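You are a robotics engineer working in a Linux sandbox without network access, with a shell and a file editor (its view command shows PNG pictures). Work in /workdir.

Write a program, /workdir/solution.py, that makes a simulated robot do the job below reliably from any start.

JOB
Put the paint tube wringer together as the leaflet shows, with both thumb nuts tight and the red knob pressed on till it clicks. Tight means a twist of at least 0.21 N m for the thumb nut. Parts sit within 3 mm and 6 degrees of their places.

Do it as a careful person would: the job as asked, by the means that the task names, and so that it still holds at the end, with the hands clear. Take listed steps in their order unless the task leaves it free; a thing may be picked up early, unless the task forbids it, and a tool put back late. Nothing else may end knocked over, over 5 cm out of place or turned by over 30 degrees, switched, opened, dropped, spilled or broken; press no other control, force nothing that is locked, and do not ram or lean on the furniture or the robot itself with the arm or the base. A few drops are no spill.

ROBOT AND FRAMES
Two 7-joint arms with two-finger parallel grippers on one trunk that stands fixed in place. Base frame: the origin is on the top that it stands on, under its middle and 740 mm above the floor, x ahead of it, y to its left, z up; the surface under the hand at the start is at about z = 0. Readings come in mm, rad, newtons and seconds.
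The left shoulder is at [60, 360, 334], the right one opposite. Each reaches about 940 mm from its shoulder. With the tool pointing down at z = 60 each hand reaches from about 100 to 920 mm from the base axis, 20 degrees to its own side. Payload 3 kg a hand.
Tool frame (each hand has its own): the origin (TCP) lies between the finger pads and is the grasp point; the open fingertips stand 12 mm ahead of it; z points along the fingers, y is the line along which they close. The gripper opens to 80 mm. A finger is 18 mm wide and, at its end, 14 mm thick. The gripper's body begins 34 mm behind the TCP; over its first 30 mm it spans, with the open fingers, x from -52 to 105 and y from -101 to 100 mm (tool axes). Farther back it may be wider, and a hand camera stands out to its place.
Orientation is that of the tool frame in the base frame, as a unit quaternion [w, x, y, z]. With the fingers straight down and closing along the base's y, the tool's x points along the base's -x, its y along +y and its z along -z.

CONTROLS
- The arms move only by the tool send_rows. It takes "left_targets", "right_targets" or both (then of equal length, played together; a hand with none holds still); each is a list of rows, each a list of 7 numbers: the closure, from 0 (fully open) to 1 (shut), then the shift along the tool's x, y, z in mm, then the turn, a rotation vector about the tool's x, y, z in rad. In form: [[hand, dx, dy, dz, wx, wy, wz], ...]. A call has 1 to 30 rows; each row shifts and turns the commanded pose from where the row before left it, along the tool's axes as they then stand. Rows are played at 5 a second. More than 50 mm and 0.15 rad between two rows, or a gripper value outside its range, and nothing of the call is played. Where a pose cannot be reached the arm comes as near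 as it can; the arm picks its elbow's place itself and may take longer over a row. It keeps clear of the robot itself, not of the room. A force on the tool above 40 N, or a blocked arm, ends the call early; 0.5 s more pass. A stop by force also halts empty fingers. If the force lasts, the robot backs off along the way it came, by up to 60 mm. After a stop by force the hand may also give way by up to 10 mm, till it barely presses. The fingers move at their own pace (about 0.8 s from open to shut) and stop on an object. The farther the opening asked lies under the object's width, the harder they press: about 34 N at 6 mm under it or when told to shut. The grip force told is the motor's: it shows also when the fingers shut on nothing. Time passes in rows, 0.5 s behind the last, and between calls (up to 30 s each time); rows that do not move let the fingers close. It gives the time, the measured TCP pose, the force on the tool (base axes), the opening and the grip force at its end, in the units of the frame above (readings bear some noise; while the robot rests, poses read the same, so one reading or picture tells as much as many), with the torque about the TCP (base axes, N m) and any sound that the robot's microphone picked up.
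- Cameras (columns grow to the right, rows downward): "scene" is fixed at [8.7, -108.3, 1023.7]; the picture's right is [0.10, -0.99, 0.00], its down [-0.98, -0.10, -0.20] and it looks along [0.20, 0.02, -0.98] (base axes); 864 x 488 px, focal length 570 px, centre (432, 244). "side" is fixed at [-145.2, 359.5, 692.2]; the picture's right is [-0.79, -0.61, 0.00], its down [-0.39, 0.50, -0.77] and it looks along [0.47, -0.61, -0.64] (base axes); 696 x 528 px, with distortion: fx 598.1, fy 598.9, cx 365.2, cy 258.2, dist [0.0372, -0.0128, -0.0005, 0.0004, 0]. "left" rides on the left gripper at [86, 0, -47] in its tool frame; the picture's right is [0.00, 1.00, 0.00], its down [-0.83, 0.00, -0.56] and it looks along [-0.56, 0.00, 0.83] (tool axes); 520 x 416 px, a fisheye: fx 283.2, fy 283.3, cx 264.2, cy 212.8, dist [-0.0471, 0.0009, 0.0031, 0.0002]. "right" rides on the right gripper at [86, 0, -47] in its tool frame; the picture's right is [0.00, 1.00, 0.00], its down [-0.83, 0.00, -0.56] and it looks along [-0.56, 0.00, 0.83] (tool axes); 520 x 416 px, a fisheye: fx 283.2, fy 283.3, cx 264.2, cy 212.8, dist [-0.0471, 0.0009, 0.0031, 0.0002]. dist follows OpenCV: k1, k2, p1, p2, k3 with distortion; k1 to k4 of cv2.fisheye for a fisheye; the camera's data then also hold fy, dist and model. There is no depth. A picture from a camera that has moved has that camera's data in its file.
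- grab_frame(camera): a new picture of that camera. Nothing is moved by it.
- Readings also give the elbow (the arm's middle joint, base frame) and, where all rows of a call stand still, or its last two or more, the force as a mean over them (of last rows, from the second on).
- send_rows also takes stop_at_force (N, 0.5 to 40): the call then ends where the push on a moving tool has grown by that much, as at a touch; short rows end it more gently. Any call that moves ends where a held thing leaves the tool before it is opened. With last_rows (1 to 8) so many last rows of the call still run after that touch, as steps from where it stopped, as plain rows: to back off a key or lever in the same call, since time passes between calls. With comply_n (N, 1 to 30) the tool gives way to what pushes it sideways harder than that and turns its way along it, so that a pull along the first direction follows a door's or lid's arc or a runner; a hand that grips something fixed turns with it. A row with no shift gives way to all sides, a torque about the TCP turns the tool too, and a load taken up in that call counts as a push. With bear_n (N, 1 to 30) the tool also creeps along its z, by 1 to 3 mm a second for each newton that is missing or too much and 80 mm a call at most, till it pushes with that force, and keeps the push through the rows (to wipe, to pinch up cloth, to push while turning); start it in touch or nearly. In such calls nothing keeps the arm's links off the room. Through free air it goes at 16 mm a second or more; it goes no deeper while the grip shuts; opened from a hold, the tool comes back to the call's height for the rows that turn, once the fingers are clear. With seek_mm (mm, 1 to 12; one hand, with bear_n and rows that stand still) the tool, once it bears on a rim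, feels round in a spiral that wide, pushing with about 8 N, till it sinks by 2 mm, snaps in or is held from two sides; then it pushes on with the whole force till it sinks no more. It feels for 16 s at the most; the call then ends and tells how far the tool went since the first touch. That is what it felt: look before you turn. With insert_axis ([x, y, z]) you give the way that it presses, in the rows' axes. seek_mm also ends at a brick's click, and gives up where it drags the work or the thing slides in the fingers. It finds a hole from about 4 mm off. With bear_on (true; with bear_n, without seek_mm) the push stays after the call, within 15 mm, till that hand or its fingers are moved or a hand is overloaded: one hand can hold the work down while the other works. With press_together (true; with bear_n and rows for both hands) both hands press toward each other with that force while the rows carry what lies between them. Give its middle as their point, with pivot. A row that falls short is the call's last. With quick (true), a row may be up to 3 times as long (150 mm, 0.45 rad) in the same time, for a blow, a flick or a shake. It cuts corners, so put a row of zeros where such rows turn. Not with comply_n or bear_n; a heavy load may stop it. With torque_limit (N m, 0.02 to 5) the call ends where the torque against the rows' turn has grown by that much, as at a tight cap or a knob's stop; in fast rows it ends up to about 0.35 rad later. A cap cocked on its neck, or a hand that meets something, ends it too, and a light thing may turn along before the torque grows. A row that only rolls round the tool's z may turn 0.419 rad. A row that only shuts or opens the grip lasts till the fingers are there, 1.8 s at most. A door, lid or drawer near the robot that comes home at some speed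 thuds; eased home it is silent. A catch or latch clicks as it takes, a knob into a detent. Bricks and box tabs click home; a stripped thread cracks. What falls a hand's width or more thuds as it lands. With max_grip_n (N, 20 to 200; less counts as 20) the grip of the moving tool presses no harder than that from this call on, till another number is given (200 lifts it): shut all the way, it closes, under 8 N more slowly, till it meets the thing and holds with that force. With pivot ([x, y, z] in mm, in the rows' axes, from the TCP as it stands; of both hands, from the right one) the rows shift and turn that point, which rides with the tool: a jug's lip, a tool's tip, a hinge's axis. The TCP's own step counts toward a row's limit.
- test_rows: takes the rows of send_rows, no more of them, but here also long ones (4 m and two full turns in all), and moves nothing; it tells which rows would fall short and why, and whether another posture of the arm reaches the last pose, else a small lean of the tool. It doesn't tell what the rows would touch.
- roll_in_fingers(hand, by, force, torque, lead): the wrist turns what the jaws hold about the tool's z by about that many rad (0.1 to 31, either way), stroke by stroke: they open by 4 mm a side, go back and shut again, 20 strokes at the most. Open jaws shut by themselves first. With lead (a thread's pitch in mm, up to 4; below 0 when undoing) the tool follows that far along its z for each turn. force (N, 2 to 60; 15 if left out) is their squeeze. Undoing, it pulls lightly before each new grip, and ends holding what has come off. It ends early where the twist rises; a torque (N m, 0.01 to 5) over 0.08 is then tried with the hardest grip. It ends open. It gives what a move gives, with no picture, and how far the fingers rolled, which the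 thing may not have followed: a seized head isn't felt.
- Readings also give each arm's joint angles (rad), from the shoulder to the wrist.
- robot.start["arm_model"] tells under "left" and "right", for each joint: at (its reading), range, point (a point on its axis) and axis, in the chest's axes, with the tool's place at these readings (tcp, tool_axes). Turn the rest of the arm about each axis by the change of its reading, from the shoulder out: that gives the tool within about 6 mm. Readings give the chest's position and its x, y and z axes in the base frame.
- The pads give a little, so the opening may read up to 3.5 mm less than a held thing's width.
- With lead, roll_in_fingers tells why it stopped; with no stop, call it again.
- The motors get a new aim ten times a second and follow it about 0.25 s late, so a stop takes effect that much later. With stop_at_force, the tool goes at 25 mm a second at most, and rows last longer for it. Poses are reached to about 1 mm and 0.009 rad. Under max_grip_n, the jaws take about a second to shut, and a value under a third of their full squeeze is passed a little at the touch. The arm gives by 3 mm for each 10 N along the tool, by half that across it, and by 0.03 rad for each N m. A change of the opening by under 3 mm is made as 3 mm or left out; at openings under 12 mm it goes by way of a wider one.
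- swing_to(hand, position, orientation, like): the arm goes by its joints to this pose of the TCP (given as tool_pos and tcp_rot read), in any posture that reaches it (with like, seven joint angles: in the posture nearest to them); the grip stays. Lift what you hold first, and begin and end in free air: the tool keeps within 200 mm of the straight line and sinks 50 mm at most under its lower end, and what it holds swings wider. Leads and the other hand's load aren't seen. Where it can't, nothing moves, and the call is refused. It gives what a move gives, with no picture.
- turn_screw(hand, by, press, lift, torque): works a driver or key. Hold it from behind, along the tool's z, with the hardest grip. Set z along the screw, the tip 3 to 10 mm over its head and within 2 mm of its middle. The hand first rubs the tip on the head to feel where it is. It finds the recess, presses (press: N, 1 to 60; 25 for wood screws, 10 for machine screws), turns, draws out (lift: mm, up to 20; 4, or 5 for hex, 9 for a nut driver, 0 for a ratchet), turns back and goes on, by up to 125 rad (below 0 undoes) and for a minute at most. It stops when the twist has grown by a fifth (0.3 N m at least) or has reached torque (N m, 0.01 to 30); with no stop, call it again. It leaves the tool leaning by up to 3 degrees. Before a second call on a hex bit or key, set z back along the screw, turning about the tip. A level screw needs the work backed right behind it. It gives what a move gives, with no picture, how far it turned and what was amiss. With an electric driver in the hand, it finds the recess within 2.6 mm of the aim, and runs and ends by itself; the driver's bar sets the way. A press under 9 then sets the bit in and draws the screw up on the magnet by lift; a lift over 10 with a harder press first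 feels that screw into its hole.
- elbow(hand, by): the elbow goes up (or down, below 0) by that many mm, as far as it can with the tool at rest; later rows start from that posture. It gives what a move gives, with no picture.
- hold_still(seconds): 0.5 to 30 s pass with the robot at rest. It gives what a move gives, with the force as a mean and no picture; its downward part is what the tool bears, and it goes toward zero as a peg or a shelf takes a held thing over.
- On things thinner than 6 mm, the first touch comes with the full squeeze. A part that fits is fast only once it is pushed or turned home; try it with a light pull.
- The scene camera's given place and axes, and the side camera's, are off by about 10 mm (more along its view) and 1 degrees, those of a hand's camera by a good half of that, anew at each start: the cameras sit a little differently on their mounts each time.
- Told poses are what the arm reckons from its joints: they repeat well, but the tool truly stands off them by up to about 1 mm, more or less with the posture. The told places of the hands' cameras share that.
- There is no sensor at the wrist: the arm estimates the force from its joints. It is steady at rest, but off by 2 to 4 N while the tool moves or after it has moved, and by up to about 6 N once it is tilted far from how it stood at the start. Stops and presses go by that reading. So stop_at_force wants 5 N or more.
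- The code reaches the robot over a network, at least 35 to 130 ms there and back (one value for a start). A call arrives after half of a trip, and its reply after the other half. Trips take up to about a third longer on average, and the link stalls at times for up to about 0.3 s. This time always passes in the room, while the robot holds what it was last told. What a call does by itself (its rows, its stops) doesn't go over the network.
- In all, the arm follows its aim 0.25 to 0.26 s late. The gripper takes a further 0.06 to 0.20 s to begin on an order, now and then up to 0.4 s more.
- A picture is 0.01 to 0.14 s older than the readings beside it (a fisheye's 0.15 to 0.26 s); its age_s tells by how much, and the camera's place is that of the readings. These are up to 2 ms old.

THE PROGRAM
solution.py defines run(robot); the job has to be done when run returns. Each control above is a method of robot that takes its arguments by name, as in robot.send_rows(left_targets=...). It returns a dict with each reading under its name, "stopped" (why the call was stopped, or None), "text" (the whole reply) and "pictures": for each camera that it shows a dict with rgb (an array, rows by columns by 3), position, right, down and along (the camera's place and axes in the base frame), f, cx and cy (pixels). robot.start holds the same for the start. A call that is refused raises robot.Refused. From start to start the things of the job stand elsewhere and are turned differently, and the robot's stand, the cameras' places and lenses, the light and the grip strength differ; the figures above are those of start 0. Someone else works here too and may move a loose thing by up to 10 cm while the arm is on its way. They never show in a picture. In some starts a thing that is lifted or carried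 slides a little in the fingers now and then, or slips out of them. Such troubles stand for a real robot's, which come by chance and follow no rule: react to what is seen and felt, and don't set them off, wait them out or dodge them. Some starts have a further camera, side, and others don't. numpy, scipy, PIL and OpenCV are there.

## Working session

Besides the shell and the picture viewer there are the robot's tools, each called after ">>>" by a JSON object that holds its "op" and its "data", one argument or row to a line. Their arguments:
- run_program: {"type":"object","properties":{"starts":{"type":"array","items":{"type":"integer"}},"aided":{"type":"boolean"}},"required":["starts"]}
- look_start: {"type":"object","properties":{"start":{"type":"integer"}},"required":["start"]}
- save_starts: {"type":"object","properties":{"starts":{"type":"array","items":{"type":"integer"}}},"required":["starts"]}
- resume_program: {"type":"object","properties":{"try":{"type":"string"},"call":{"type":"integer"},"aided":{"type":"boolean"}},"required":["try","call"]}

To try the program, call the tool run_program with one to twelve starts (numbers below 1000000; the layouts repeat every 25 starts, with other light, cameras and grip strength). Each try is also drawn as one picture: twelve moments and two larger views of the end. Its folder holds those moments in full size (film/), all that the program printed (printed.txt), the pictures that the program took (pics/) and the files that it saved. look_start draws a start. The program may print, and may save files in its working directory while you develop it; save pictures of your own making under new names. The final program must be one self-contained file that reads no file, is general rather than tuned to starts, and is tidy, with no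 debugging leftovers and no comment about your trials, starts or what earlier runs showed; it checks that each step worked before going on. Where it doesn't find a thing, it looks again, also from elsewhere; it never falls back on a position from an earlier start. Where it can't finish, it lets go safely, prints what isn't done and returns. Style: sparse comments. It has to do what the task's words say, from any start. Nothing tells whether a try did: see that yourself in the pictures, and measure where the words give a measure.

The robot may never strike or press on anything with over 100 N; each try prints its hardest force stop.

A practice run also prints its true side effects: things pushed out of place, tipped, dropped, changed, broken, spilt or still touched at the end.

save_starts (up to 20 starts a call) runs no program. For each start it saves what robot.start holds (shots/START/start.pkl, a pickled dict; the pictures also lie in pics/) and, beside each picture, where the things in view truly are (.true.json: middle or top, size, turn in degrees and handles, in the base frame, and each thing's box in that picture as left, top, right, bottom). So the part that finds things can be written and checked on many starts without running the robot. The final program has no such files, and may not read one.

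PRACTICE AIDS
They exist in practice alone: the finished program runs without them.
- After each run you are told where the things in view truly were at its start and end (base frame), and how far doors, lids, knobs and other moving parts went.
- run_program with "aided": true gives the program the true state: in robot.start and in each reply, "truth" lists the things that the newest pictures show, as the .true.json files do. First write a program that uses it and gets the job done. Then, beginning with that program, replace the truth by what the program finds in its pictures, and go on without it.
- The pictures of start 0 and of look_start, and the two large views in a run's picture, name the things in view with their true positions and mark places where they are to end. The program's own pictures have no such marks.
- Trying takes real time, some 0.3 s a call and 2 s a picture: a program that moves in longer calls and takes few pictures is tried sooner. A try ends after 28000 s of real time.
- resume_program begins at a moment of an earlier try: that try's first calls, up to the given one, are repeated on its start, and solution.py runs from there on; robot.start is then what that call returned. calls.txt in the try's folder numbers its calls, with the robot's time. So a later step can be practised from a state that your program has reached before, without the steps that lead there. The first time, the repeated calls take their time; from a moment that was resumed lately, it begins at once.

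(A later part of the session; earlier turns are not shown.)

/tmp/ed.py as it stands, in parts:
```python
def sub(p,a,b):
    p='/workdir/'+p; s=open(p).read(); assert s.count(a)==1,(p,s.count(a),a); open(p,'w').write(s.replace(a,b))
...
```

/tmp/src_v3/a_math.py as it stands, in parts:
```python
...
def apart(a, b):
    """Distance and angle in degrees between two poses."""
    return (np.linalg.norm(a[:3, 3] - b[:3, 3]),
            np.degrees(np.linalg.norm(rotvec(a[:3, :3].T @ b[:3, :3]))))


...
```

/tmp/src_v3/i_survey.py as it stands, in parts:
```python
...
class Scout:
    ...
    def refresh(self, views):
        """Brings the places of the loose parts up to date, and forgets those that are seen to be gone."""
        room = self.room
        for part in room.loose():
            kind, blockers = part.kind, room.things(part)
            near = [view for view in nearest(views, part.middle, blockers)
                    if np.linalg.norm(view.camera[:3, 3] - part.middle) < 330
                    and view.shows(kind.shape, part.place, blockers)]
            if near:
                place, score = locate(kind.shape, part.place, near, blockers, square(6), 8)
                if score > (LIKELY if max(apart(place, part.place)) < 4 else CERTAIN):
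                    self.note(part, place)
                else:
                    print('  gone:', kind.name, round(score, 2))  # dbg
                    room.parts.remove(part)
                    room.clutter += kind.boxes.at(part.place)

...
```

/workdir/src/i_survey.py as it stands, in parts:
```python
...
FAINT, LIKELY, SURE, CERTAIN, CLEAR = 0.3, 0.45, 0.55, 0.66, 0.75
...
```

```bash
cd /workdir; cat src/i_survey.py src/g_wfind.py; cat dev/res.sh dev/final.sh
```

```text
# ---------------------------------------------------------------- getting about and looking round

LENS_SPREAD = [4, 4, 6, 0.6, 0.6, 0.6]
SWEEP = [(-50, 300, -90), (0, 300, -90), (50, 300, -90), (50, 300, 90), (0, 300, 90), (-50, 300, 90)]
SEARCH_ORDER = (LONG_ROLLER, SHORT_ROLLER, KNOB, BRIDGE, GUIDE, BLOCK, NUT)
FAINT, LIKELY, SURE, CERTAIN, CLEAR = 0.3, 0.45, 0.55, 0.66, 0.75


class Scout:
    def __init__(self, robot):
        self.robot = robot
        self.right, self.left = Arm(robot, 'right'), Arm(robot, 'left')
        self.room = Room([self.right, self.left])
        self.random = np.random.default_rng(0)
        self.tumbled, self.dismissed = set(), []
        self.focus = self.right.tool[:3, 3]

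    def pause(self):
        reply = self.robot.hold_still(seconds=0.5)
        for arm in self.room.arms:
            arm.read(reply)

    def look(self, arm):
        self.pause()
        return View(self.robot.grab_frame(camera=arm.side)['pictures'][arm.side], arm, self.room.other(arm))

    def travel(self, arm, moves):
        """Takes the arm to the start of one of the moves, in a posture from which it can go through with it."""
        space = self.room.space(arm)
        for move in moves[:4]:
            tried = []
            for q in move.postures:
                if len(tried) == 3 or any(np.abs(q - other).max() < 0.5 for other in tried):
                    continue
                tried.append(q)
                route = space.route(arm.q, q, arm.held is not None, self.random)
                if (route is not None and all(arm.swing(waypoint) for waypoint in route[:-1])
                        and arm.swing(q, move.path[0]) and (len(move.path) == 1 or arm.can_follow(move.path[1:]))):
                    return move
                print('  [no way]', route is None, end=' ')  # dbg
        raise Failed(f'the {arm.side} arm found no way')

    def go_to_any(self, arm, choices):
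        self.travel(arm, feasible(self.room.space(arm), [Move(cost, [tool], arm.q) for cost, tool in choices], 3, 8))

    def view_of(self, arm, point, yaw, distance, blockers):
        """Goes to see a point from above, with the hand turned by about this yaw."""
        blockers = blockers + arm.links().without_near(arm.tool[:3, 3], 250)
        choices = []
        for turned, lean, further in product(range(-180, 180, 30), (0, 15, -20, -40), (0, 50)):
            tool = grip(point, yaw + turned, lean, distance + further)
            if not blockers.hide(point[None], carry(tool, CAMERA_AT))[0]:
                choices.append((max(lean / 8, -lean / 20) + further / 25 + abs(turned) / 15, tool))
        self.go_to_any(arm, choices)
        return self.look(arm)

    def views_of(self, arm, point, yaws, distance=130, blockers=None):
        views, blockers = [], blockers or self.room.things().without_near(point, 8)
        for yaw in yaws:
            with contextlib.suppress(Failed):
                views.append(self.view_of(arm, point, yaw, distance, blockers))
        return views

    def park(self, arm):
        side = 1 if arm is self.left else -1
        if apart(arm.tool, arm.parked)[0] > 5:
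            self.go_to_any(arm, [(abs(bearing - 40) / 20 + abs(yaw) / 90,
                                  pose(arm.chain.foot) @ spin(EZ, side * bearing) @ grip((330, 0, 420), yaw, 0, 0))
                                 for bearing in (40, 20, 0) for yaw in (0, 45, -45)])
            arm.parked = arm.tool

    def sweep(self, stations):
        views, foot = [], pose(self.right.chain.foot)
        for bearing, radius, yaw in stations:
            with contextlib.suppress(Failed):
                self.go_to_any(self.right, [
                    (cost, foot @ spin(EZ, bearing + offset) @ grip((radius, 0, height), yaw, -12, 0))
                    for cost, offset, height in ((0, 0, 305), (2, 0, 340), (4, -0.2 * bearing, 340))])
                views.append(self.look(self.right))
        return views

    def random_sweep(self):
        return self.sweep([(bearing + self.random.uniform(-12, 12), self.random.uniform(280, 400),
                            self.random.choice([-140, -90, -45, 0, 45, 90, 140])) for bearing in range(-75, 76, 30)])

    def survey(self):
        # Straight up first, since the fingers may be behind something tall.
        for arm, height in ((self.right, 345), (self.left, 390)):
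            arm.move(shift(z=max(0, height - arm.tool[2, 3])) @ arm.tool)
        self.park(self.left)
        views = self.sweep(SWEEP)
        for tries_left in (2, 1, 0):
            try:
                self.find_table(views)
                self.find_leaflet(views)
                views += self.find_frame(views)
                break
            except Failed:
                if not tries_left:
                    raise
                views += self.random_sweep()
        self.find_table(views)
        self.find_leaflet(views)
        self.search(views)

    def find_table(self, views):
        chart = Chart(views, Boxes(), (-200, 900, -1200, self.room.span[3]), 0)
        bare = cv2.morphologyEx((chart.blend('table') > 0.7).astype(np.uint8), cv2.MORPH_OPEN, np.ones((15, 15)))
        xs, ys = (chart.corner[axis] + CELL * np.flatnonzero(bare.sum(axis) * CELL > 100) for axis in (0, 1))
        if not len(xs) or not len(ys):
            raise Failed('the table was not found')
        self.room.span = (xs[0], xs[-1] - 10, ys[0] + 10, self.room.span[3])

    def find_leaflet(self, views):
        """The leaflet stands on the table like a tent; its foot shows as a long straight end of the bare top."""
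        room = self.room
        chart = Chart(views, Boxes(), (200, room.span[1] - 90, room.span[2], room.span[3] + 200), 0)
        covered = chart.blend('grey') * ~chart.bare()
        strip = np.array([(0, -210), (40, -210), (40, 210), (0, 210)])
        found = [guess for guess in chart.search(covered, [strip], range(-30, 31, 2), 0.15, 3)
                 if guess[1, 3] < room.span[3] - 100]
        if found:
            place, score = judge(LEAFLET_SHAPE, found[0], views, Boxes(), (15, 30, 1, 0.3, 2, 5), 20)
            print('leaflet', round(score, 2), place[:2, 3].round(), round(heading(place)))  # dbg
            room.leaflet = place if score > 0.25 else None

    def find_frame(self, views):
        room = self.room
        chart = Chart(views, room.things(), room.field(), 8)
        plate = FRAME_SHAPE.solids[0].corners[:, :2] - FRAME_SHAPE.middle[:2]
        for guess in chart.search(chart.blend('blue'), [plate], range(-90, 90, 5), 0.3, 2):
            room.frame = guess @ shift(*-FRAME_SHAPE.middle[:2])
            with contextlib.suppress(Failed):
                return self.calibrate(self.right)
        room.frame = None
        raise Failed('the frame was not found')

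    def calibrate(self, arm):
        """Fits the way the arm's camera sits on its mount, and with the first camera the frame's place."""
        room, middle = self.room, shift(*FRAME_SHAPE.middle[:2])
        views = self.views_of(arm, carry(room.frame, FRAME_SHAPE.middle), (90, 0, -90, 180), blockers=room.fixtures())
        if len(views) < 2:
            raise Failed(f'the {arm.side} camera cannot get over the frame')
        blockers, results = room.things(frame=False), []
        for attempt in range(24):
            scatter = self.random.normal(size=8) * [3, 3, 5, 0, 0, 0, 4, 4] * (attempt > 0)
            turned = (0, 0, 180, 0, 90, -90)[attempt % 6] * (arm is self.right)
            arm.lens = nudge(scatter[:6])
            place = guess = room.frame @ middle @ shift(*scatter[6:]) @ spin(EZ, turned) @ inverse(middle)
            for reach in (20, 10, 6):
                place, share = fit(FRAME_SHAPE, place, views, blockers, (15, 15, 0.7, 0.3, 0.3, 20), reach,
                                   expected=guess, lens_spread=LENS_SPREAD)
            results.append((share, place, arm.lens))
            if share > 0.62:
                break
        share, place, arm.lens = max(results, key=lambda result: result[0])
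        print(f'{arm.side} camera fitted, share {share:.2f}', attempt, step_of(arm.lens).round(3), place[:3, 3].round(1), round(heading(place), 2))  # dbg
        if share < 0.45:
            raise Failed(f'the {arm.side} camera does not make out the frame')
        arm.calibrated = True
        if arm is self.right:
            room.frame = place
        return views

    def missing(self):
        needed, known = [kind for kind, _ in STEPS], [part.kind for part in self.room.parts]
        return [kind for kind in SEARCH_ORDER for _ in range(needed.count(kind) - known.count(kind))]

    def refresh(self, views):
        """Brings the places of the loose parts up to date, and forgets those that are seen to be gone."""
        room = self.room
        for part in room.loose():
            kind, blockers = part.kind, room.things(part)
            near = [view for view in nearest(views, part.middle, blockers)
                    if np.linalg.norm(view.camera[:3, 3] - part.middle) < 330
                    and view.shows(kind.shape, part.place, blockers)]
            if near:
                place, score = locate(kind.shape, part.place, near, blockers, square(6), 8)
                if score > (CERTAIN if part.doubted or max(apart(place, part.place)) > 4 else LIKELY):
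                    self.note(part, place)
                else:
                    print('  gone:', kind.name, round(score, 2))  # dbg
                    room.parts.remove(part)
                    room.clutter += kind.boxes.at(part.place)

    def search(self, views):
        """Finds the parts that are missing, looking on from elsewhere if need be."""
        self.room.surveyed = False
        for lap in range(3):
            if (lap or not views) and self.missing():
                views = views[-12:] + self.random_sweep()
            for kind in self.missing():
                self.find_part(kind, views, lap > 0 or kind in self.tumbled, lap > 0)
        self.room.surveyed = True

    def find_part(self, kind, views, any_rest, raised):
        room = self.room
        rests = [kind.stocked] + [rest for _, rest in kind.rests if any_rest and rest is not kind.stocked]
        holders = kind not in IN_HOLDERS
        things, taken = room.things(), room.things(frame=False, holders=holders and not any_rest)
        floors = [(0, room.field())] + [(height, np.repeat(middle, 2) + square(100))
                                        for height, middle in room.ledges() if raised]
        found = [(Part(kind, place), score) for (height, span), rest in product(floors, rests)
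                 for place, score in detect(kind, shift(z=height) @ rest, views, things, span) if score > FAINT]
        if kind is BRIDGE and any_rest and all(score < CLEAR for _, score in found):
            found += [(Part(kind, place), score) for place, score in detect_propped(kind, views, room.frame, things)]
        found = [(part, score) for part, score in found if part.overlap(taken) < (0.4 if any_rest else 0.15)]

        def promise(candidate):
            part, score = candidate
            letdowns = sum(np.linalg.norm(part.middle - point) < 20 for other, point in self.dismissed if other is kind)
            distance = min(np.linalg.norm(part.middle - view.camera[:3, 3]) for view in views)
            return score - 0.2 * letdowns - any_rest * distance / 1000

        print(kind.name, [(round(float(score), 2), *part.middle[:2].round().tolist()) for part, score in sorted(found, key=promise)[::-1][:3]])  # dbg
        for _ in range(3):
            if not found:
                return
            part, score = max(found, key=promise)
            point = part.middle
            if score < CERTAIN or any_rest:
                part.place, score = self.examine(part, rests, any_rest)
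            if score > SURE and part.overlap(room.things(holders=holders)) < 0.15:
                room.parts.append(part)
                return self.note(part, part.place)
            self.dismissed.append((kind, point))
            found = [(other, score) for other, score in found if np.linalg.norm(other.middle - point) > 20]

    def examine(self, part, rests, may_lean):
        """Looks closely from three sides to tell in which rest, and where exactly, a part lies."""
        room, kind, shape, point = self.room, part.kind, part.kind.shape, part.middle
        views, blockers = self.views_of(self.right, point, (50, -70, 170), 85), room.things(holders=False)
        heights = [0] + [height for height, middle in room.ledges() if np.abs(point[:2] - middle).max() < 80]

        def best(guesses, spread):
            guesses = [shift(*(point - carry(guess, shape.middle))[:2]) @ guess for guess in guesses]
            results = [identify(kind, guess, views, blockers, 13, spread) for guess in guesses]
            print('  examined', [round(float(score), 2) for _, score in results])  # dbg
            return max(results, key=lambda result: result[1])

        place, score = best([shift(z=height) @ rest for height, rest in product(heights, rests)], RESTING)
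        tilted = [shape.grounded(spin(axis, angle) @ rest)
                  for (_, rest), axis, angle in product(kind.rests, (EX, EY), (-28, -12, 12, 28))]
        for guesses in ([part.place], tilted):
            if may_lean and FAINT < score < CLEAR:
                leaning, better = best(guesses, LEANING)
                if better > max(CERTAIN, score + 0.1):
                    return leaning, better
        return place, score

    def note(self, part, place):
        room, height = self.room, place[2, 3]
        part.place = place
        level = shift(*place[:3, 3]) @ spin(EZ, heading(place))
        if part.kind is LONG_ROLLER and 22 < height < 27:
            room.cradle = level @ shift(-28)
        elif part.kind is SHORT_ROLLER and 22 < height < 27 and room.cradle is not None:
            room.cradle = level @ spin(EZ, 180 * (level[:3, 0] @ room.cradle[:3, 0] < 0)) @ shift(28)
        elif part.kind is KNOB and 26 < height < 32:
            room.chock = level


# ---------------------------------------------------------------- finding things

CELL = 2.0
RESTING = (30, 30, 0.3, 0.1, 0.1, 300)
LEANING = (30, 30, 5, 7, 7, 300)


class Chart:
    """The pictures laid out on a level plane over a part of the table."""

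    def __init__(self, views, blockers, span, height):
        self.views, self.corner = views, np.array(span[::2], float)
        x, y = np.meshgrid(np.arange(span[0], span[1], CELL), np.arange(span[2], span[3], CELL))
        points = np.stack([x, y, np.full_like(x, height)], -1)
        self.pixels, self.weights = [], []
        if not views:
            raise Failed('no camera can get a view of the table')
        for view in views:
            coarse = points[::4, ::4]
            seen = view.sees(coarse.reshape(-1, 3), blockers).reshape(coarse.shape[:2])
            seen = cv2.erode(seen.astype(np.uint8), np.ones((3, 3))).repeat(4, 0).repeat(4, 1)[:len(x), :x.shape[1]]
            rays = view.camera[:3, 3] - points
            self.pixels.append(view.project(points))
            self.weights.append(seen * (rays[..., 2] / (rays ** 2).sum(-1)) ** 3)
        self.weights = np.array(self.weights) / np.maximum(np.sum(self.weights, 0), 1e-30)

    def layers(self, *colours):
        return np.array([view.colour(colours, pixels) for view, pixels in zip(self.views, self.pixels)])

    def blend(self, *colours):
        return (self.layers(*colours) * self.weights).sum(0).astype(np.float32)

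    def bare(self):
        return ((self.layers('table') > 0.5) & (self.weights > 0)).any(0)

    def search(self, image, outlines, yaws, least, count):
        """The poses at which an outline is best filled in the image and clear around."""
        size = int(max(np.linalg.norm(outline, axis=1).max() for outline in outlines) / CELL) + 5
        scores = []
        for yaw in yaws:
            fill = np.zeros((2 * size + 1,) * 2, np.float32)
            for outline in outlines:
                corners = outline @ turn(EZ, np.radians(yaw))[:2, :2].T / CELL + size
                cv2.fillConvexPoly(fill, cv2.convexHull(np.round(16 * corners).astype(np.int32)), 1, shift=4)
            around = cv2.dilate(fill, np.ones((7, 7))) - fill
            kernel = fill / fill.sum() - around / around.sum()
            scores.append(cv2.filter2D(image, -1, kernel, borderType=cv2.BORDER_REPLICATE))
        best, which, found = np.max(scores, 0), np.argmax(scores, 0), []
        while len(found) < count and best.max() > least:
            row, column = np.unravel_index(best.argmax(), best.shape)
            found.append(shift(*(self.corner + CELL * np.array([column, row]))) @ spin(EZ, yaws[which[row, column]]))
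            cv2.circle(best, (int(column), int(row)), max(11, int(0.6 * size)), 0, -1)
        return found


def likeness(shape, place, views, blockers, shifts=np.zeros((1, 3))):
    """For each shift: the share of edges and how much the shape's colour stands out from what is round it."""
    sums, counts = np.sum([view.evidence(shape, place, shifts, blockers) for view in views], 0)
    edges, within, around = sums / np.maximum(counts, 1)
    return edges, np.maximum(within - 0.6 * around, 0)


def judge(shape, place, views, blockers, spread, reach=4, pivot=None, expected=None):
    """Fits a shape and tells how well edges and colour bear it out, from 0 to 1."""
    place, edges = fit(shape, place, views, blockers, spread, reach, pivot, expected)
    return place, np.sqrt(edges * likeness(shape, place, views, blockers)[1][0])


def locate(shape, guess, views, blockers, span, angle, spread=RESTING, pivot=None):
    """The best place and its score, among shifts over a span of the pivot's x and y and turns about its z."""
    pivot = shift(*carry(guess, shape.middle)) if pivot is None else pivot
    step = min(np.linalg.norm(view.camera[:3, 3] - pivot[:3, 3]) for view in views) / 120
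    xs, ys = (step * np.arange(np.floor(low / step), np.ceil(high / step) + 1) for low, high in (span[:2], span[2:]))
    shifts = np.array([(x, y, 0) for x in xs for y in ys]) @ pivot[:3, :3].T
    turns = int(angle / min(12, 1.5 * np.degrees(step / shape.radius)))
    if shape.axis is not None and abs(pivot[:3, 2] @ guess[:3, :3] @ shape.axis) > 0.9:
        turns = 0
    tries = []
    for yaw in np.linspace(-angle, angle, 2 * turns + 1) if turns else [0]:
        place = pivot @ spin(EZ, yaw) @ inverse(pivot) @ guess
        scores = np.prod(likeness(shape, place, views, blockers, shifts), 0)
        tries.append((scores.max(), shift(*shifts[scores.argmax()]) @ place))
    places = [place for _, place in sorted(tries, key=lambda result: -result[0])]
    end_for_end = [place for place in places if apart(place, places[0])[1] > 150]
    return max((judge(shape, place, views, blockers, spread, 4, pivot, guess if angle < 45 else place)
                for place in places[:3] + end_for_end[:1]), key=lambda result: result[1])


def square(half):
    return -half, half, -half, half


def nearest(views, point, blockers, count=3):
    return sorted((view for view in views if view.sees(point[None], blockers)[0]),
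                  key=lambda view: np.linalg.norm(view.camera[:3, 3] - point))[:count]


def identify(kind, guess, views, blockers, half, spread=RESTING):
    """Locates a part at any heading. The rollers are told apart, and end from end, by the long axle."""
    shape = SHORT_ROLLER.shape if kind is LONG_ROLLER else kind.shape
    near = nearest(views, carry(guess, shape.middle), blockers)
    if not near:
        return guess, 0.0
    is_roller = shape is SHORT_ROLLER.shape
    place, score = locate(shape, guess, near, blockers, square(half), 90 if is_roller else 180, spread)
    if is_roller:
        ends, axles = [place @ twist for _, twist in HALF_TURNS], []
        for end in ends:
            seeing = nearest(views, carry(end, LONG_AXLE.middle), blockers) or near
            axles.append(np.sqrt(np.prod(likeness(LONG_AXLE, end, seeing, blockers))))
        long = np.clip(5 * max(axles) - 1, 0, 1)
        place, score = ends[np.argmax(axles)], min(score, long if kind is LONG_ROLLER else 1 - long)
    return place, score * any(view.shows(shape, place, blockers) for view in near)


def detect(kind, rest, views, blockers, span):
    """Places on the table where a part may lie in this rest, as (place, score)."""
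    shape, found = kind.shape, []
    rest = shift(*-carry(rest, shape.middle)[:2]) @ rest
    chart = Chart(views, blockers, span, carry(rest, shape.cores(rest[2, :3]))[:, 2].mean())
    outlines = [carry(rest, solid.corners)[:, :2] for solid in shape.solids]
    for guess in chart.search(chart.blend(*shape.colours(rest[2, :3])), outlines, range(0, 360, 15), 0.25, 5):
        found.append(identify(kind, guess @ rest, views, blockers, 16))
        if found[-1][1] > 0.78:
            break
    return found


def detect_propped(kind, views, frame, things):
    """Places where a flat part may stand steeply against the frame, as (place, score)."""
    shape, grid, tries = kind.shape, np.mgrid[-72:73:4, -50:41:3, :1].reshape(3, -1).T, []
    views = nearest(views, carry(frame, (0, 0, 120)), things)
    for yaw, tilt in product(range(0, 360, 10), (48, 58, 68, 78)) if views else ():
        axes = frame @ spin(EZ, yaw)
        place, shifts = axes @ shift(0, -60, 4) @ shape.grounded(spin(EX, tilt)), grid @ axes[:3, :3].T
        shifts = shifts[np.abs(box_gaps(pose(shifts) @ place, kind.boxes, things)) < 3]
        if len(shifts):
            scores = np.prod(likeness(shape, place, views, Boxes(), shifts), 0)
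            tries.append((scores.max(), pose(shifts[scores.argmax()]) @ place))
    over = shift(*shape.middle) @ spin(EY, 180) @ shift(*-shape.middle)
    return [judge(shape, place @ side, views, things, LEANING, 6)
            for _, place in sorted(tries, key=lambda result: -result[0])[:4] for side in (np.eye(4), over)]


#!/bin/bash
# res.sh TRY STEP CALL | res.sh (fresh)
cd /workdir; if [ -n "$1" ]; then echo "$1 $2 $3" > dev/resume.txt; else rm -f dev/resume.txt; fi; dev/build.sh dev/r_log.py
#!/bin/bash
cd /workdir; dev/build.sh; cat src/*.py | grep -v '# dbg' > solution.py
```

```bash
cd /workdir; mkdir -p /tmp/keep; cp src/g_wfind.py src/i_survey.py /tmp/keep/; cp /tmp/src_v3/g_wfind.py src/g_wfind.py; cp /tmp/src_v3/i_survey.py src/i_survey.py
python3 - <<'E'
import sys; sys.path.insert(0,'/tmp')
from ed import sub
sub('src/i_survey.py', "if score > (LIKELY if max(apart(place, part.place)) < 4 else CERTAIN):", "if score > (CERTAIN if part.doubted or max(apart(place, part.place)) > 4 else LIKELY):")
E
ls dev/*.txt; cat dev/build.sh dev/r_log.py; dev/res.sh; cat src/h_plan.py
```

```text
dev/o1.txt
dev/o2.txt
#!/bin/bash
# usage: build.sh [extra.py]  -> solution.py ; always writes dev/sol.py
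cd /workdir; cat src/*.py > dev/sol.py; cat dev/sol.py $1 > solution.py


import pickle as _pickle, os as _os, time as _time, builtins as _b, traceback as _tb
_views, _short = [], []
def print(*a, **k):
    if 'file' in k: return _b.print(*a, **k)
    with open('out.txt', 'a') as f: _b.print(*a, file=f, **k)
    t = ' '.join(map(str, a))
    if any(w in t for w in ('looking again', 'trying again', 'Stopped', 'put together')) and not (_sab and ('dropped' in t or 'slipped' in t)): _b.print(t[:90])
def _logged(self, arm):
    reply = self.robot.hold_still(seconds=0.5)
    for each in self.room.arms: each.read(reply)
    o = self.robot.grab_frame(camera=arm.side); pic = o['pictures'][arm.side]
    r = self.room
    state = dict(lens=arm.lens, frame=r.frame, leaflet=r.leaflet, cradle=r.cradle, chock=r.chock, span=r.span, parts=[(p.kind.name, p.place, p.mounted) for p in r.parts],
                 held=arm.held and r.parts.index(arm.held), in_hand=getattr(arm, 'in_hand', None), call=self.robot.n)
    with open('views.pkl', 'ab') as f:
        _pickle.dump((pic, {k: v for k, v in reply.items() if k != 'pictures'}, o.get('truth'), arm.side, state), f)
    _views.append(0); print(f'#{len(_views) - 1}', end=' ')
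    return View(pic, arm, self.room.other(arm))
Scout.look = _logged

class _Spy:
    def __init__(self, robot): self.robot, self.start, self.Refused, self.n = robot, robot.start, robot.Refused, 0
    def __getattr__(self, name):
        def call(**k):
            try: r = getattr(self.robot, name)(**k)
            except self.Refused as e:
                print('R', end=' ')
                with open('log.txt', 'a') as f: print('REFUSED', name, k, e, file=f)
                raise
            self.n += 1
            with open('log.txt', 'a') as f: print(self.n, name, str(k)[-250:], '\n   ', ' | '.join(l for l in r.get('text', '').split('\n') if not l.startswith(('chest', 'left_' if k.get('hand', 'left' if 'left_targets' in k else '') != 'left' else 'right_'))), file=f)
            if 'heard' in r.get('text', ''): print('<' + r['text'].partition('heard:')[2].partition('\n')[0] + f' @{self.n}>', end=' ')
            return r
        return call

_KINDS = {k.name: k for k, _ in STEPS}
class _P(_pickle.Pickler):
    def persistent_id(self, o):
        return o.name if isinstance(o, Kind) else 'robot' if isinstance(o, _Spy) else 'C:' + o.__name__ if isinstance(o, type) and globals().get(o.__name__) is o and o.__module__ == __name__ else None
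class _U(_pickle.Unpickler):
    def persistent_load(self, i): return self.spy if i == 'robot' else globals()[i[2:]] if i.startswith('C:') else _KINDS[i]
_step = Job.step
def _saved(self, kind, seat):
    i = next(i for i, s in enumerate(STEPS) if s[1] is seat)
    _now[0] = i
    with open(f'state{i}.pkl', 'wb') as f: _P(f).dump(self)
    print(f'[step {i} call {self.robot.n} cpu {_time.process_time():.0f}]', end=' ')
    return _step(self, kind, seat)
Job.step = _saved
_recover, _count = Job.recover, []
def _limited(self, *a):
    _count.append(0)
    if len(_count) > 30 + 3 * len(_sab): raise Stuck('too many recoveries (dev)')
    print(f'[recover call {self.robot.n}]', end=' ')
    return _recover(self, *a)
Job.recover = _limited
_align, _swing, _sab, _now, _rng = Job.align, Arm.swing, {}, [0], np.random.default_rng()
if _os.path.exists('/workdir/dev/sabotage.txt'): _sab = eval(open('/workdir/dev/sabotage.txt').read())
def _drop(arm):
    arm.open_to(min(80, arm.width + 14)); arm.play(arm.still(4)); arm.open_to(0); arm.play(arm.still(3)); print('[dropped on purpose at', arm.tool[:3, 3].round(), ']', end=' ')
def _dropping(self, arm, seat):
    i = _now[0]
    if _sab.get(i):
        x = _sab[i].pop(0)
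        if x != 'swing': arm.move(shift(*x) @ arm.tool, speed=50, stop_at_force=8)
        if x != 'swing' or _rng.random() < .3: _drop(arm)
    return _align(self, arm, seat)
def _swinging(self, q, target=None):
    i = _now[0]
    if self.held and _sab.get(i) and _sab[i][0] == 'swing' and _rng.random() < (.8 if target is not None else .3):
        _sab[i].pop(0); _swing(self, self.q + _rng.random() * (q - self.q)); _drop(self)
        raise Failed('dropped')
    return _swing(self, q, target)
Job.align, Arm.swing = _dropping, _swinging
_run = run
def run(robot):
    np.set_printoptions(suppress=True)
    spy = _Spy(robot)
    if not _os.path.exists('/workdir/dev/resume.txt'): return _run(spy)
    d, i, n, *first = open('/workdir/dev/resume.txt').read().split(); spy.n = int(n)
    with open(f'/workdir/runs/{d}/state{i}.pkl', 'rb') as f:
        u = _U(f); u.spy = spy; job = u.load()
    for p in job.room.parts: p.__dict__.setdefault('lift', LIFT * EZ)
    job.pause()
    try:
        for kind, seat in STEPS[int((first or [i])[0]):int(first[1]) if len(first) > 1 else None]: job.step(kind, seat)
    except Stuck as e: print('Stopped', e)
    job.park(job.right)
# ---------------------------------------------------------------- planning

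class Move:
    """A straight-lined tool path from its far end (path[0]) inward, with what it is meant for.
    Once found feasible it has postures in which to begin it."""

    def __init__(self, cost, path, near=None, **purpose):
        self.cost, self.path, self.near, self.postures = cost, path, near, None
        self.__dict__.update(purpose)


def cheapest(moves):
    return sorted(moves, key=lambda move: move.cost)


class Room:
    def __init__(self, arms):
        self.arms = arms
        self.parts, self.clutter = [], Boxes()
        self.surveyed = False
        self.frame = self.leaflet = self.cradle = self.chock = None
        self.span = (-80.0, 740.0, min(-760.0, arms[0].tool[1, 3] - 140), 200.0)

    def other(self, arm):
        return next(other for other in self.arms if other is not arm)

    def field(self):
        return np.add(self.span, (30, -30, 15, 0))

    def loose(self):
        return [part for part in self.parts if not part.mounted]

    def ledges(self):
        """Raised places on which a fallen part can come to lie: (height, middle)."""
        base = carry(self.frame, FRAME_SHAPE.middle)[:2]
        return ([(8.4, base)] + [(TOP + 8, base) for part in self.parts if part.kind is BRIDGE and part.mounted]
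                + [(6, cradle[:2, 3]) for cradle in [self.cradle] if cradle is not None])

    def fixtures(self):
        boxes = MAST_BOXES + FOOT_BOXES.at(pose(self.arms[0].chain.foot)) + FOOT_BOXES.at(pose(self.arms[1].chain.foot))
        return boxes if self.leaflet is None else boxes + LEAFLET_BOXES.at(self.leaflet)

    def things(self, without=None, frame=True, holders=True):
        """Boxes round all that stands on the table."""
        boxes = self.fixtures()
        for place, fixture, wanted in ((self.frame, FRAME_BOXES, frame), (self.cradle, CRADLE_BOXES, holders),
                                       (self.chock, CHOCK_BOXES, holders)):
            if wanted and place is not None:
                boxes += fixture.at(place)
        for part in self.parts:
            if part is not without and all(part is not arm.held for arm in self.arms):
                boxes += part.kind.boxes.at(part.place, 0 if part.mounted else 0.5)
        return boxes

    def screens(self, part):
        """What may hide a loose part from view, leaving out the holders for those that come in one."""
        return self.things(part, holders=part.kind not in IN_HOLDERS)

    def obstacles(self, without=None):
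        """The things, the table, and all that has not been looked at."""
        _, far, right, left = self.span
        boxes = self.things(without) + Boxes(
            (-900, 1500, -2000, 1500, -100, -3), (-900, -200, -2000, 1500, 0, 1500),
            (far, 1500, -2000, 1500, 0, 1500), (-900, 1500, -2000, right, 0, 1500),
            (150, far, left, 1500, 0, 50), (380, far, left, 1500, 0, 270))
        if self.leaflet is None:
            boxes += Boxes((500, far, right, left, 0, 270), (380, 500, right, left, 0, 200))
        if not self.surveyed:
            boxes += Boxes((0, 500, right, left, 0, 115 if self.frame is None else 55))
        return boxes

    def space(self, arm, opening=None, without=None):
        hand = HAND_BODY + finger_boxes(arm.width if opening is None else opening)
        if arm.held and opening is None:
            hand += arm.held.kind.boxes.at(arm.in_hand)
        return Space(arm, self.other(arm), self.obstacles(without), hand)

    def free_spots(self, part):
        """Open places on the table, on the way from the part to the frame: (cost, place)."""
        back, far, right, left = self.span
        xs, ys = np.arange(max(back + 100, 100), far - 100, 25), np.arange(right + 120, left - 60, 25)
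        points = np.array(list(product(xs, ys, [0])))
        things = self.things(part) + self.clutter
        room = ball_gaps(points[None], part.kind.shape.radius, things.poses, things.halves)[0].min(1)
        high = ball_gaps(points[None] + (0, 0, 110), 50, things.poses, things.halves)[0].min(1)
        reach = np.min([np.linalg.norm(points - arm.chain.foot, axis=1) for arm in self.arms], 0)
        costs = (sum(np.linalg.norm(points - place[:3, 3], axis=1) for place in (part.place, self.frame)) / 250
                 + np.maximum(50 - room, 0) / 10 + np.maximum(70 - high, 0) / 20 + np.maximum(290 - reach, 0) / 30)
        costs[room < 15] = np.inf
        spots = []
        while len(spots) < 6 and np.isfinite(costs.min()):
            spots.append((costs.min(), pose(points[costs.argmin()])))
            costs[np.linalg.norm(points - points[costs.argmin()], axis=1) < 100] = np.inf
        return spots


def feasible(space, moves, count=1, least=1.0):
    """The cheapest few of the moves that the hand has room for and the arm can follow."""
    moves = [move for move, gap in zip(moves, space.hand_gap(np.array([move.path[-1] for move in moves])))
             if gap > least] if moves else []
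    if not moves:
        return []
    poses = [sampled(move.path, 18) for move in moves]
    poses = [np.r_[line, [stand_off(line[-1], line[-2:][0]) @ line[-1]]] for line in poses]
    ends = np.cumsum([len(line) for line in poses])
    for move, gaps in zip(moves, np.split(space.hand_gap(np.concatenate(poses)), ends[:-1])):
        move.cost += squeeze(gaps.min()) if gaps.min() > least else np.inf
    found, refused = [], []
    for move in cheapest(moves):
        if not np.isfinite(move.cost) or len(found) >= count and move.cost > found[count - 1].cost - 1.5:
            break
        goal = move.path[-1]
        if any(np.abs(goal - tool)[:3, :3].max() < 0.08 and apart(goal, tool)[0] < 10 for tool in refused):
            continue
        q, costs = space.ways(move.path)
        if move.near is not None:
            costs = costs + 0.4 * np.linalg.norm(q - move.near, axis=1)
        if len(q):
            move.cost, move.postures = move.cost + costs.min(), q[np.argsort(costs)]
            found = cheapest(found + [move])
        else:
            refused.append(goal)
    return found


def seat_moves(room, arm, part, seat, hold, width, least=1.0):
    kind = part.kind
    moves = [Move(cost + extra, [room.frame @ seat @ out @ twist @ hold for out in entry], arm.q if arm.held else None)
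             for cost, twist in kind.seat_turns for extra, entry in kind.entries]
    return feasible(room.space(arm, width + 6, part), moves, 3 if arm.held else 1, least)


def seat_grips(room, arm, part, seat):
    """The grips of one width with which this arm can mount the part: (cost, hold, width, posture at the seat)."""
    found = []
    for cost, hold, width in part.kind.grips:
        if not found or width == found[0][2]:
            found += [(cost + move.cost, hold, width, move.postures[0])
                      for move in seat_moves(room, arm, part, seat, hold, width, 1.8)[:1]]
    return found


def pick_move(cost, place, hold, near, lift, **purpose):
    return Move(cost, [pose(lift) @ place @ hold, place @ hold], near, place=place, hold=hold, lift=lift, **purpose)


def direct_picks(room, arm, part, place, grips):
    """Ways to take the part from a place with a grip that also serves to mount it."""
    found = []
    for play, penalty in ((6, 0), (3, 2)):
        if grips and not found:
            opening = grips[0][2] + 2 * play
            moves = [pick_move(cost + extra + penalty, place @ twist, hold, near, part.lift,
                               arm=arm, part=part, width=width, opening=opening, rest=None)
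                     for cost, hold, width, near in grips for extra, twist in part.kind.pick_turns]
            clear = table_gap(np.array([move.path[-1] for move in moves]), opening) > 1
            found = feasible(room.space(arm, opening, part), [move for move, good in zip(moves, clear) if good], 2)
    return found


def set_downs(kind, rest, holds, tilts):
    """Tool poses that leave the part on the table, that many degrees about the grip short of its rest."""
    tools = rest @ holds @ spin(EY, tilts)
    lowest = ((tools @ inverse(holds))[:, 2] @ np.c_[kind.shape.corners, np.ones(len(kind.shape.corners))].T).min(1)
    return pose(np.outer(0.5 - lowest, EZ)) @ tools


def put_moves(room, arm, part, rest, hold, width, near):
    tilts = np.array([0, 4, -4, 8, -8, 12, -12, 16, -16])
    downs = set_downs(part.kind, rest, np.array([hold] * len(tilts)), tilts)
    k = np.argmax(table_gap(downs, width + 10) > 1)
    moves = [Move(cost, [shift(z=height) @ spot @ spin(EZ, yaw) @ downs[k] for height in (45, 0)], near,
                  place=spot @ spin(EZ, yaw) @ rest)
             for cost, spot in room.free_spots(part) for yaw in range(0, 360, 30)]
    return feasible(room.space(arm, width + 10, part), moves, 12)


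def pinch_picks(room, arm, part, rest, pinch, opening, random, count=5000):
    """Draws random holds on a pair of faces, and betters the most promising ones step by step."""
    kind, space = part.kind, room.space(arm, opening, part)
    turning = kind.stage(part.place) > kind.stage(rest)
    drawn = random.integers(len(kind.pick_turns), size=count)
    extras, twists = (np.array(column)[drawn] for column in zip(*kind.pick_turns))
    tilts = random.choice([0, 0, 4, -4, 8, -8, 12, -12], count) * turning
    slants = random.choice([0, 0, 0.5, 1], count) * (part.middle[2] < 20)
    places, extras = part.place @ twists, extras + np.abs(tilts) / 4 + 2 * slants

    def rate(holds, k):
        holds, costs, skews = pinch.rate(holds, kind.shape.middle)
        tools, skews = places[k] @ holds, np.degrees(rotate(places[k, :3, :3], skews))
        lifts = LIFT * (EZ - slants[k, None] * (EZ + tools[:, :3, 2]))
        costs += (extras[k] + 8 * (1 + tools[:, 2, 2])
                  + (1 + 2 * turning) * (np.abs(skews[:, 2]) / 8 + (skews[:, :2] ** 2).sum(1) / 30))
        gaps = np.minimum(table_gap(tools, opening), table_gap(set_downs(kind, rest, holds, tilts[k]), opening))
        hopeful = (gaps > -8) & (costs < 45)
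        gaps[hopeful] = np.min([gaps[hopeful], 4 * box_gaps(holds[hopeful], space.hand, kind.boxes) - 3] + [
            space.hand_gap(pose(part_way * lifts[hopeful]) @ tools[hopeful]) for part_way in (0, 0.3, 0.8)], 0)
        marks = costs + squeeze(gaps) + 5 * (gaps < 1.5) + 100 * ~hopeful
        return holds, lifts, np.where(gaps > 1, costs, np.inf), marks

    holds, _, _, marks = rate(pinch.holds(random, count), np.arange(count))
    k = np.argsort(marks + random.uniform(0, 30, count))[:120]
    holds = holds[k]
    for size in 0.8 ** np.arange(10):
        steps = random.normal(size=(4, len(k), 6)) * size * [3, 0, 3, 0.06, 0.15, 0.2]
        steps *= random.random(steps.shape) < 0.6
        steps[0] = 0
        tried = rate(np.concatenate([holds @ nudge(step) for step in steps]), np.tile(k, 4))
        best = tried[3].reshape(4, -1).argmin(0) * len(k) + np.arange(len(k))
        holds, lifts, costs, _ = (column[best] for column in tried)
    moves = [pick_move(cost, place, hold, None, lift, arm=arm, part=part, width=pinch.width, opening=opening, rest=rest)
             for cost, place, hold, lift in zip(costs, places[k], holds, lifts) if cost < 45]
    return feasible(space, moves, 2)


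def shift_picks(room, arm, part, rest, random):
    """Ways to take the part so that it can be put down elsewhere, in the given rest."""
    found = []
    for (play, penalty), pinch in product(((6, 0), (2.5, 3), (10, 3)), part.kind.pinches):
        if all(move.cost > 7 + penalty + pinch.cost for move in found):
            for move in pinch_picks(room, arm, part, rest, pinch, pinch.width + 2 * play, random):
                move.cost += penalty
                found.append(move)
    return cheapest(found)


def escapes(room, part):
    """Short straight shifts along the table that bring a part nearer to open ground: (cost, shift)."""
    things = room.obstacles(part).without_near(part.middle * [1, 1, 0] - 10 * EZ, 1)
    grid = 10.0 * np.mgrid[-20:21, -20:21, :1].reshape(3, -1).T
    gaps = box_gaps(pose(grid) @ part.place, part.kind.boxes, things).reshape(41, 41)
    free = gaps > min(gaps[20, 20], 0) - 1
    headroom = ball_gaps(grid[None] + part.middle + 70 * EZ, 0, things.poses, things.halves)[0].min(1)
    costs = np.maximum(110 - headroom, 0).reshape(41, 41) + np.maximum(30 - gaps, 0)
    for _ in range(40):
        costs = grey_erosion(np.where(free, costs, np.inf), structure=-np.hypot(*np.mgrid[-1:2, -1:2]))
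    return [(cost, step) for cost, step in zip(costs.ravel(), grid)
            if np.linalg.norm(step) < 75 and cost < costs[20, 20] - 1.5
            and free[tuple(np.linspace((20, 20), 20 + step[:2] / 10, 8).round().astype(int).T)].all()]


def drag_moves(room, arm, part, random, count=250):
    """Ways to draw a part toward open ground with the lower edge of the shut fingertips on its top."""
    space, body, moves = room.space(arm, 0, part), part.kind.boxes.at(part.place), []
    top = np.r_[part.middle[:2], carry(part.place, part.kind.shape.corners)[:, 2].max()]
    for cost, step in escapes(room, part):
        way = step / np.linalg.norm(step)
        leads = [0] + [lead for lead in (5, 20, 40) if body.distances(part.middle + 1.3 * lead * way).min() < 1]
        leads = random.choice(leads, count)
        slants = random.choice([0, 8, 15, 30, 45, 55, 62], count) * random.choice(SIDES, count)
        tools = pose(top + np.outer(leads, way)) @ grip((0, 0, 0), random.uniform(0, 360, count), slants, 12)
        tools = tools @ pose(np.outer(9 * np.sign(tools[:, 2, 0].round(2)), EX))
        gaps = np.min([table_gap(tools, 0)] + [space.hand_gap(pose(share * step) @ tools) for share in (0, 0.5, 1)], 0)
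        costs = np.where(gaps > 1, 3 * cost + np.abs(slants) / 15 + leads / 10, np.inf)
        moves += [Move(costs[k], [shift(z=35) @ tools[k], tools[k], pose(step) @ tools[k]], arm.q, arm=arm, part=part)
                  for k in np.argsort(costs + squeeze(gaps))[:12] if gaps[k] > 1]
    return feasible(space, moves, 3)
```

>>> {"op": "run_program", "data": {
  "starts": [7000],
  "aided": true
}}

```text
start 7000: the program ran to its end; ended at 1444 s after 574 calls; force stops 1, the hardest at 40 N; side effects: none; picture: runs/067_start7000/film.png
truly, at the start (base frame, mm): long axle roller middle [159.0, -7.0, 24.0], turned 14.0 degrees; short axle roller middle [103.0, -12.0, 24.0], turned 14.0 degrees; brass pressure block middle [270.0, -48.0, 9.0], turned -101.0 degrees; brass pressure block middle [119.0, -491.0, 9.0], turned -95.0 degrees; bridge plate middle [265.0, -318.0, 4.0], turned -62.0 degrees; tube guide middle [134.0, -217.0, 8.0], turned 179.0 degrees; thumb nut middle [376.0, -203.0, 8.0], turned 109.0 degrees; thumb nut middle [419.0, -491.0, 8.0], turned -48.0 degrees; red hand knob middle [397.0, -75.0, 29.0], turned 119.0 degrees; wringer leaflet middle [568.0, -96.0, 133.0], turned -89.0 degrees; wheel chock middle [391.0, -63.0, 12.0], turned -61.0 degrees
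truly, at the end (base frame, mm): long axle roller middle [310.0, -159.0, 44.0], turned 0.0 degrees; short axle roller middle [310.0, -150.0, 68.0], turned 180.0 degrees; brass pressure block middle [310.0, -105.0, 81.0], turned -90.0 degrees; brass pressure block middle [310.0, -195.0, 81.0], turned 90.0 degrees; bridge plate middle [310.0, -150.0, 95.0], turned -89.0 degrees; tube guide middle [267.0, -150.0, 58.0], turned -90.0 degrees; thumb nut middle [293.0, -195.0, 106.0], turned 137.0 degrees; thumb nut middle [327.0, -105.0, 106.0], turned -9.0 degrees; red hand knob middle [310.0, -216.0, 44.0], turned 0.0 degrees; pink mold half middle [306.0, 608.0, 13.0], turned -87.0 degrees; wooden wedge middle [255.0, 528.0, 8.0], turned -87.0 degrees; blue mold half middle [216.0, 608.0, 10.0], turned -87.0 degrees; pressure plate middle [399.0, 555.0, 5.0], turned -92.0 degrees; wooden wedge middle [255.0, 484.0, 8.0], turned -94.0 degrees
The wringer is put together.
```

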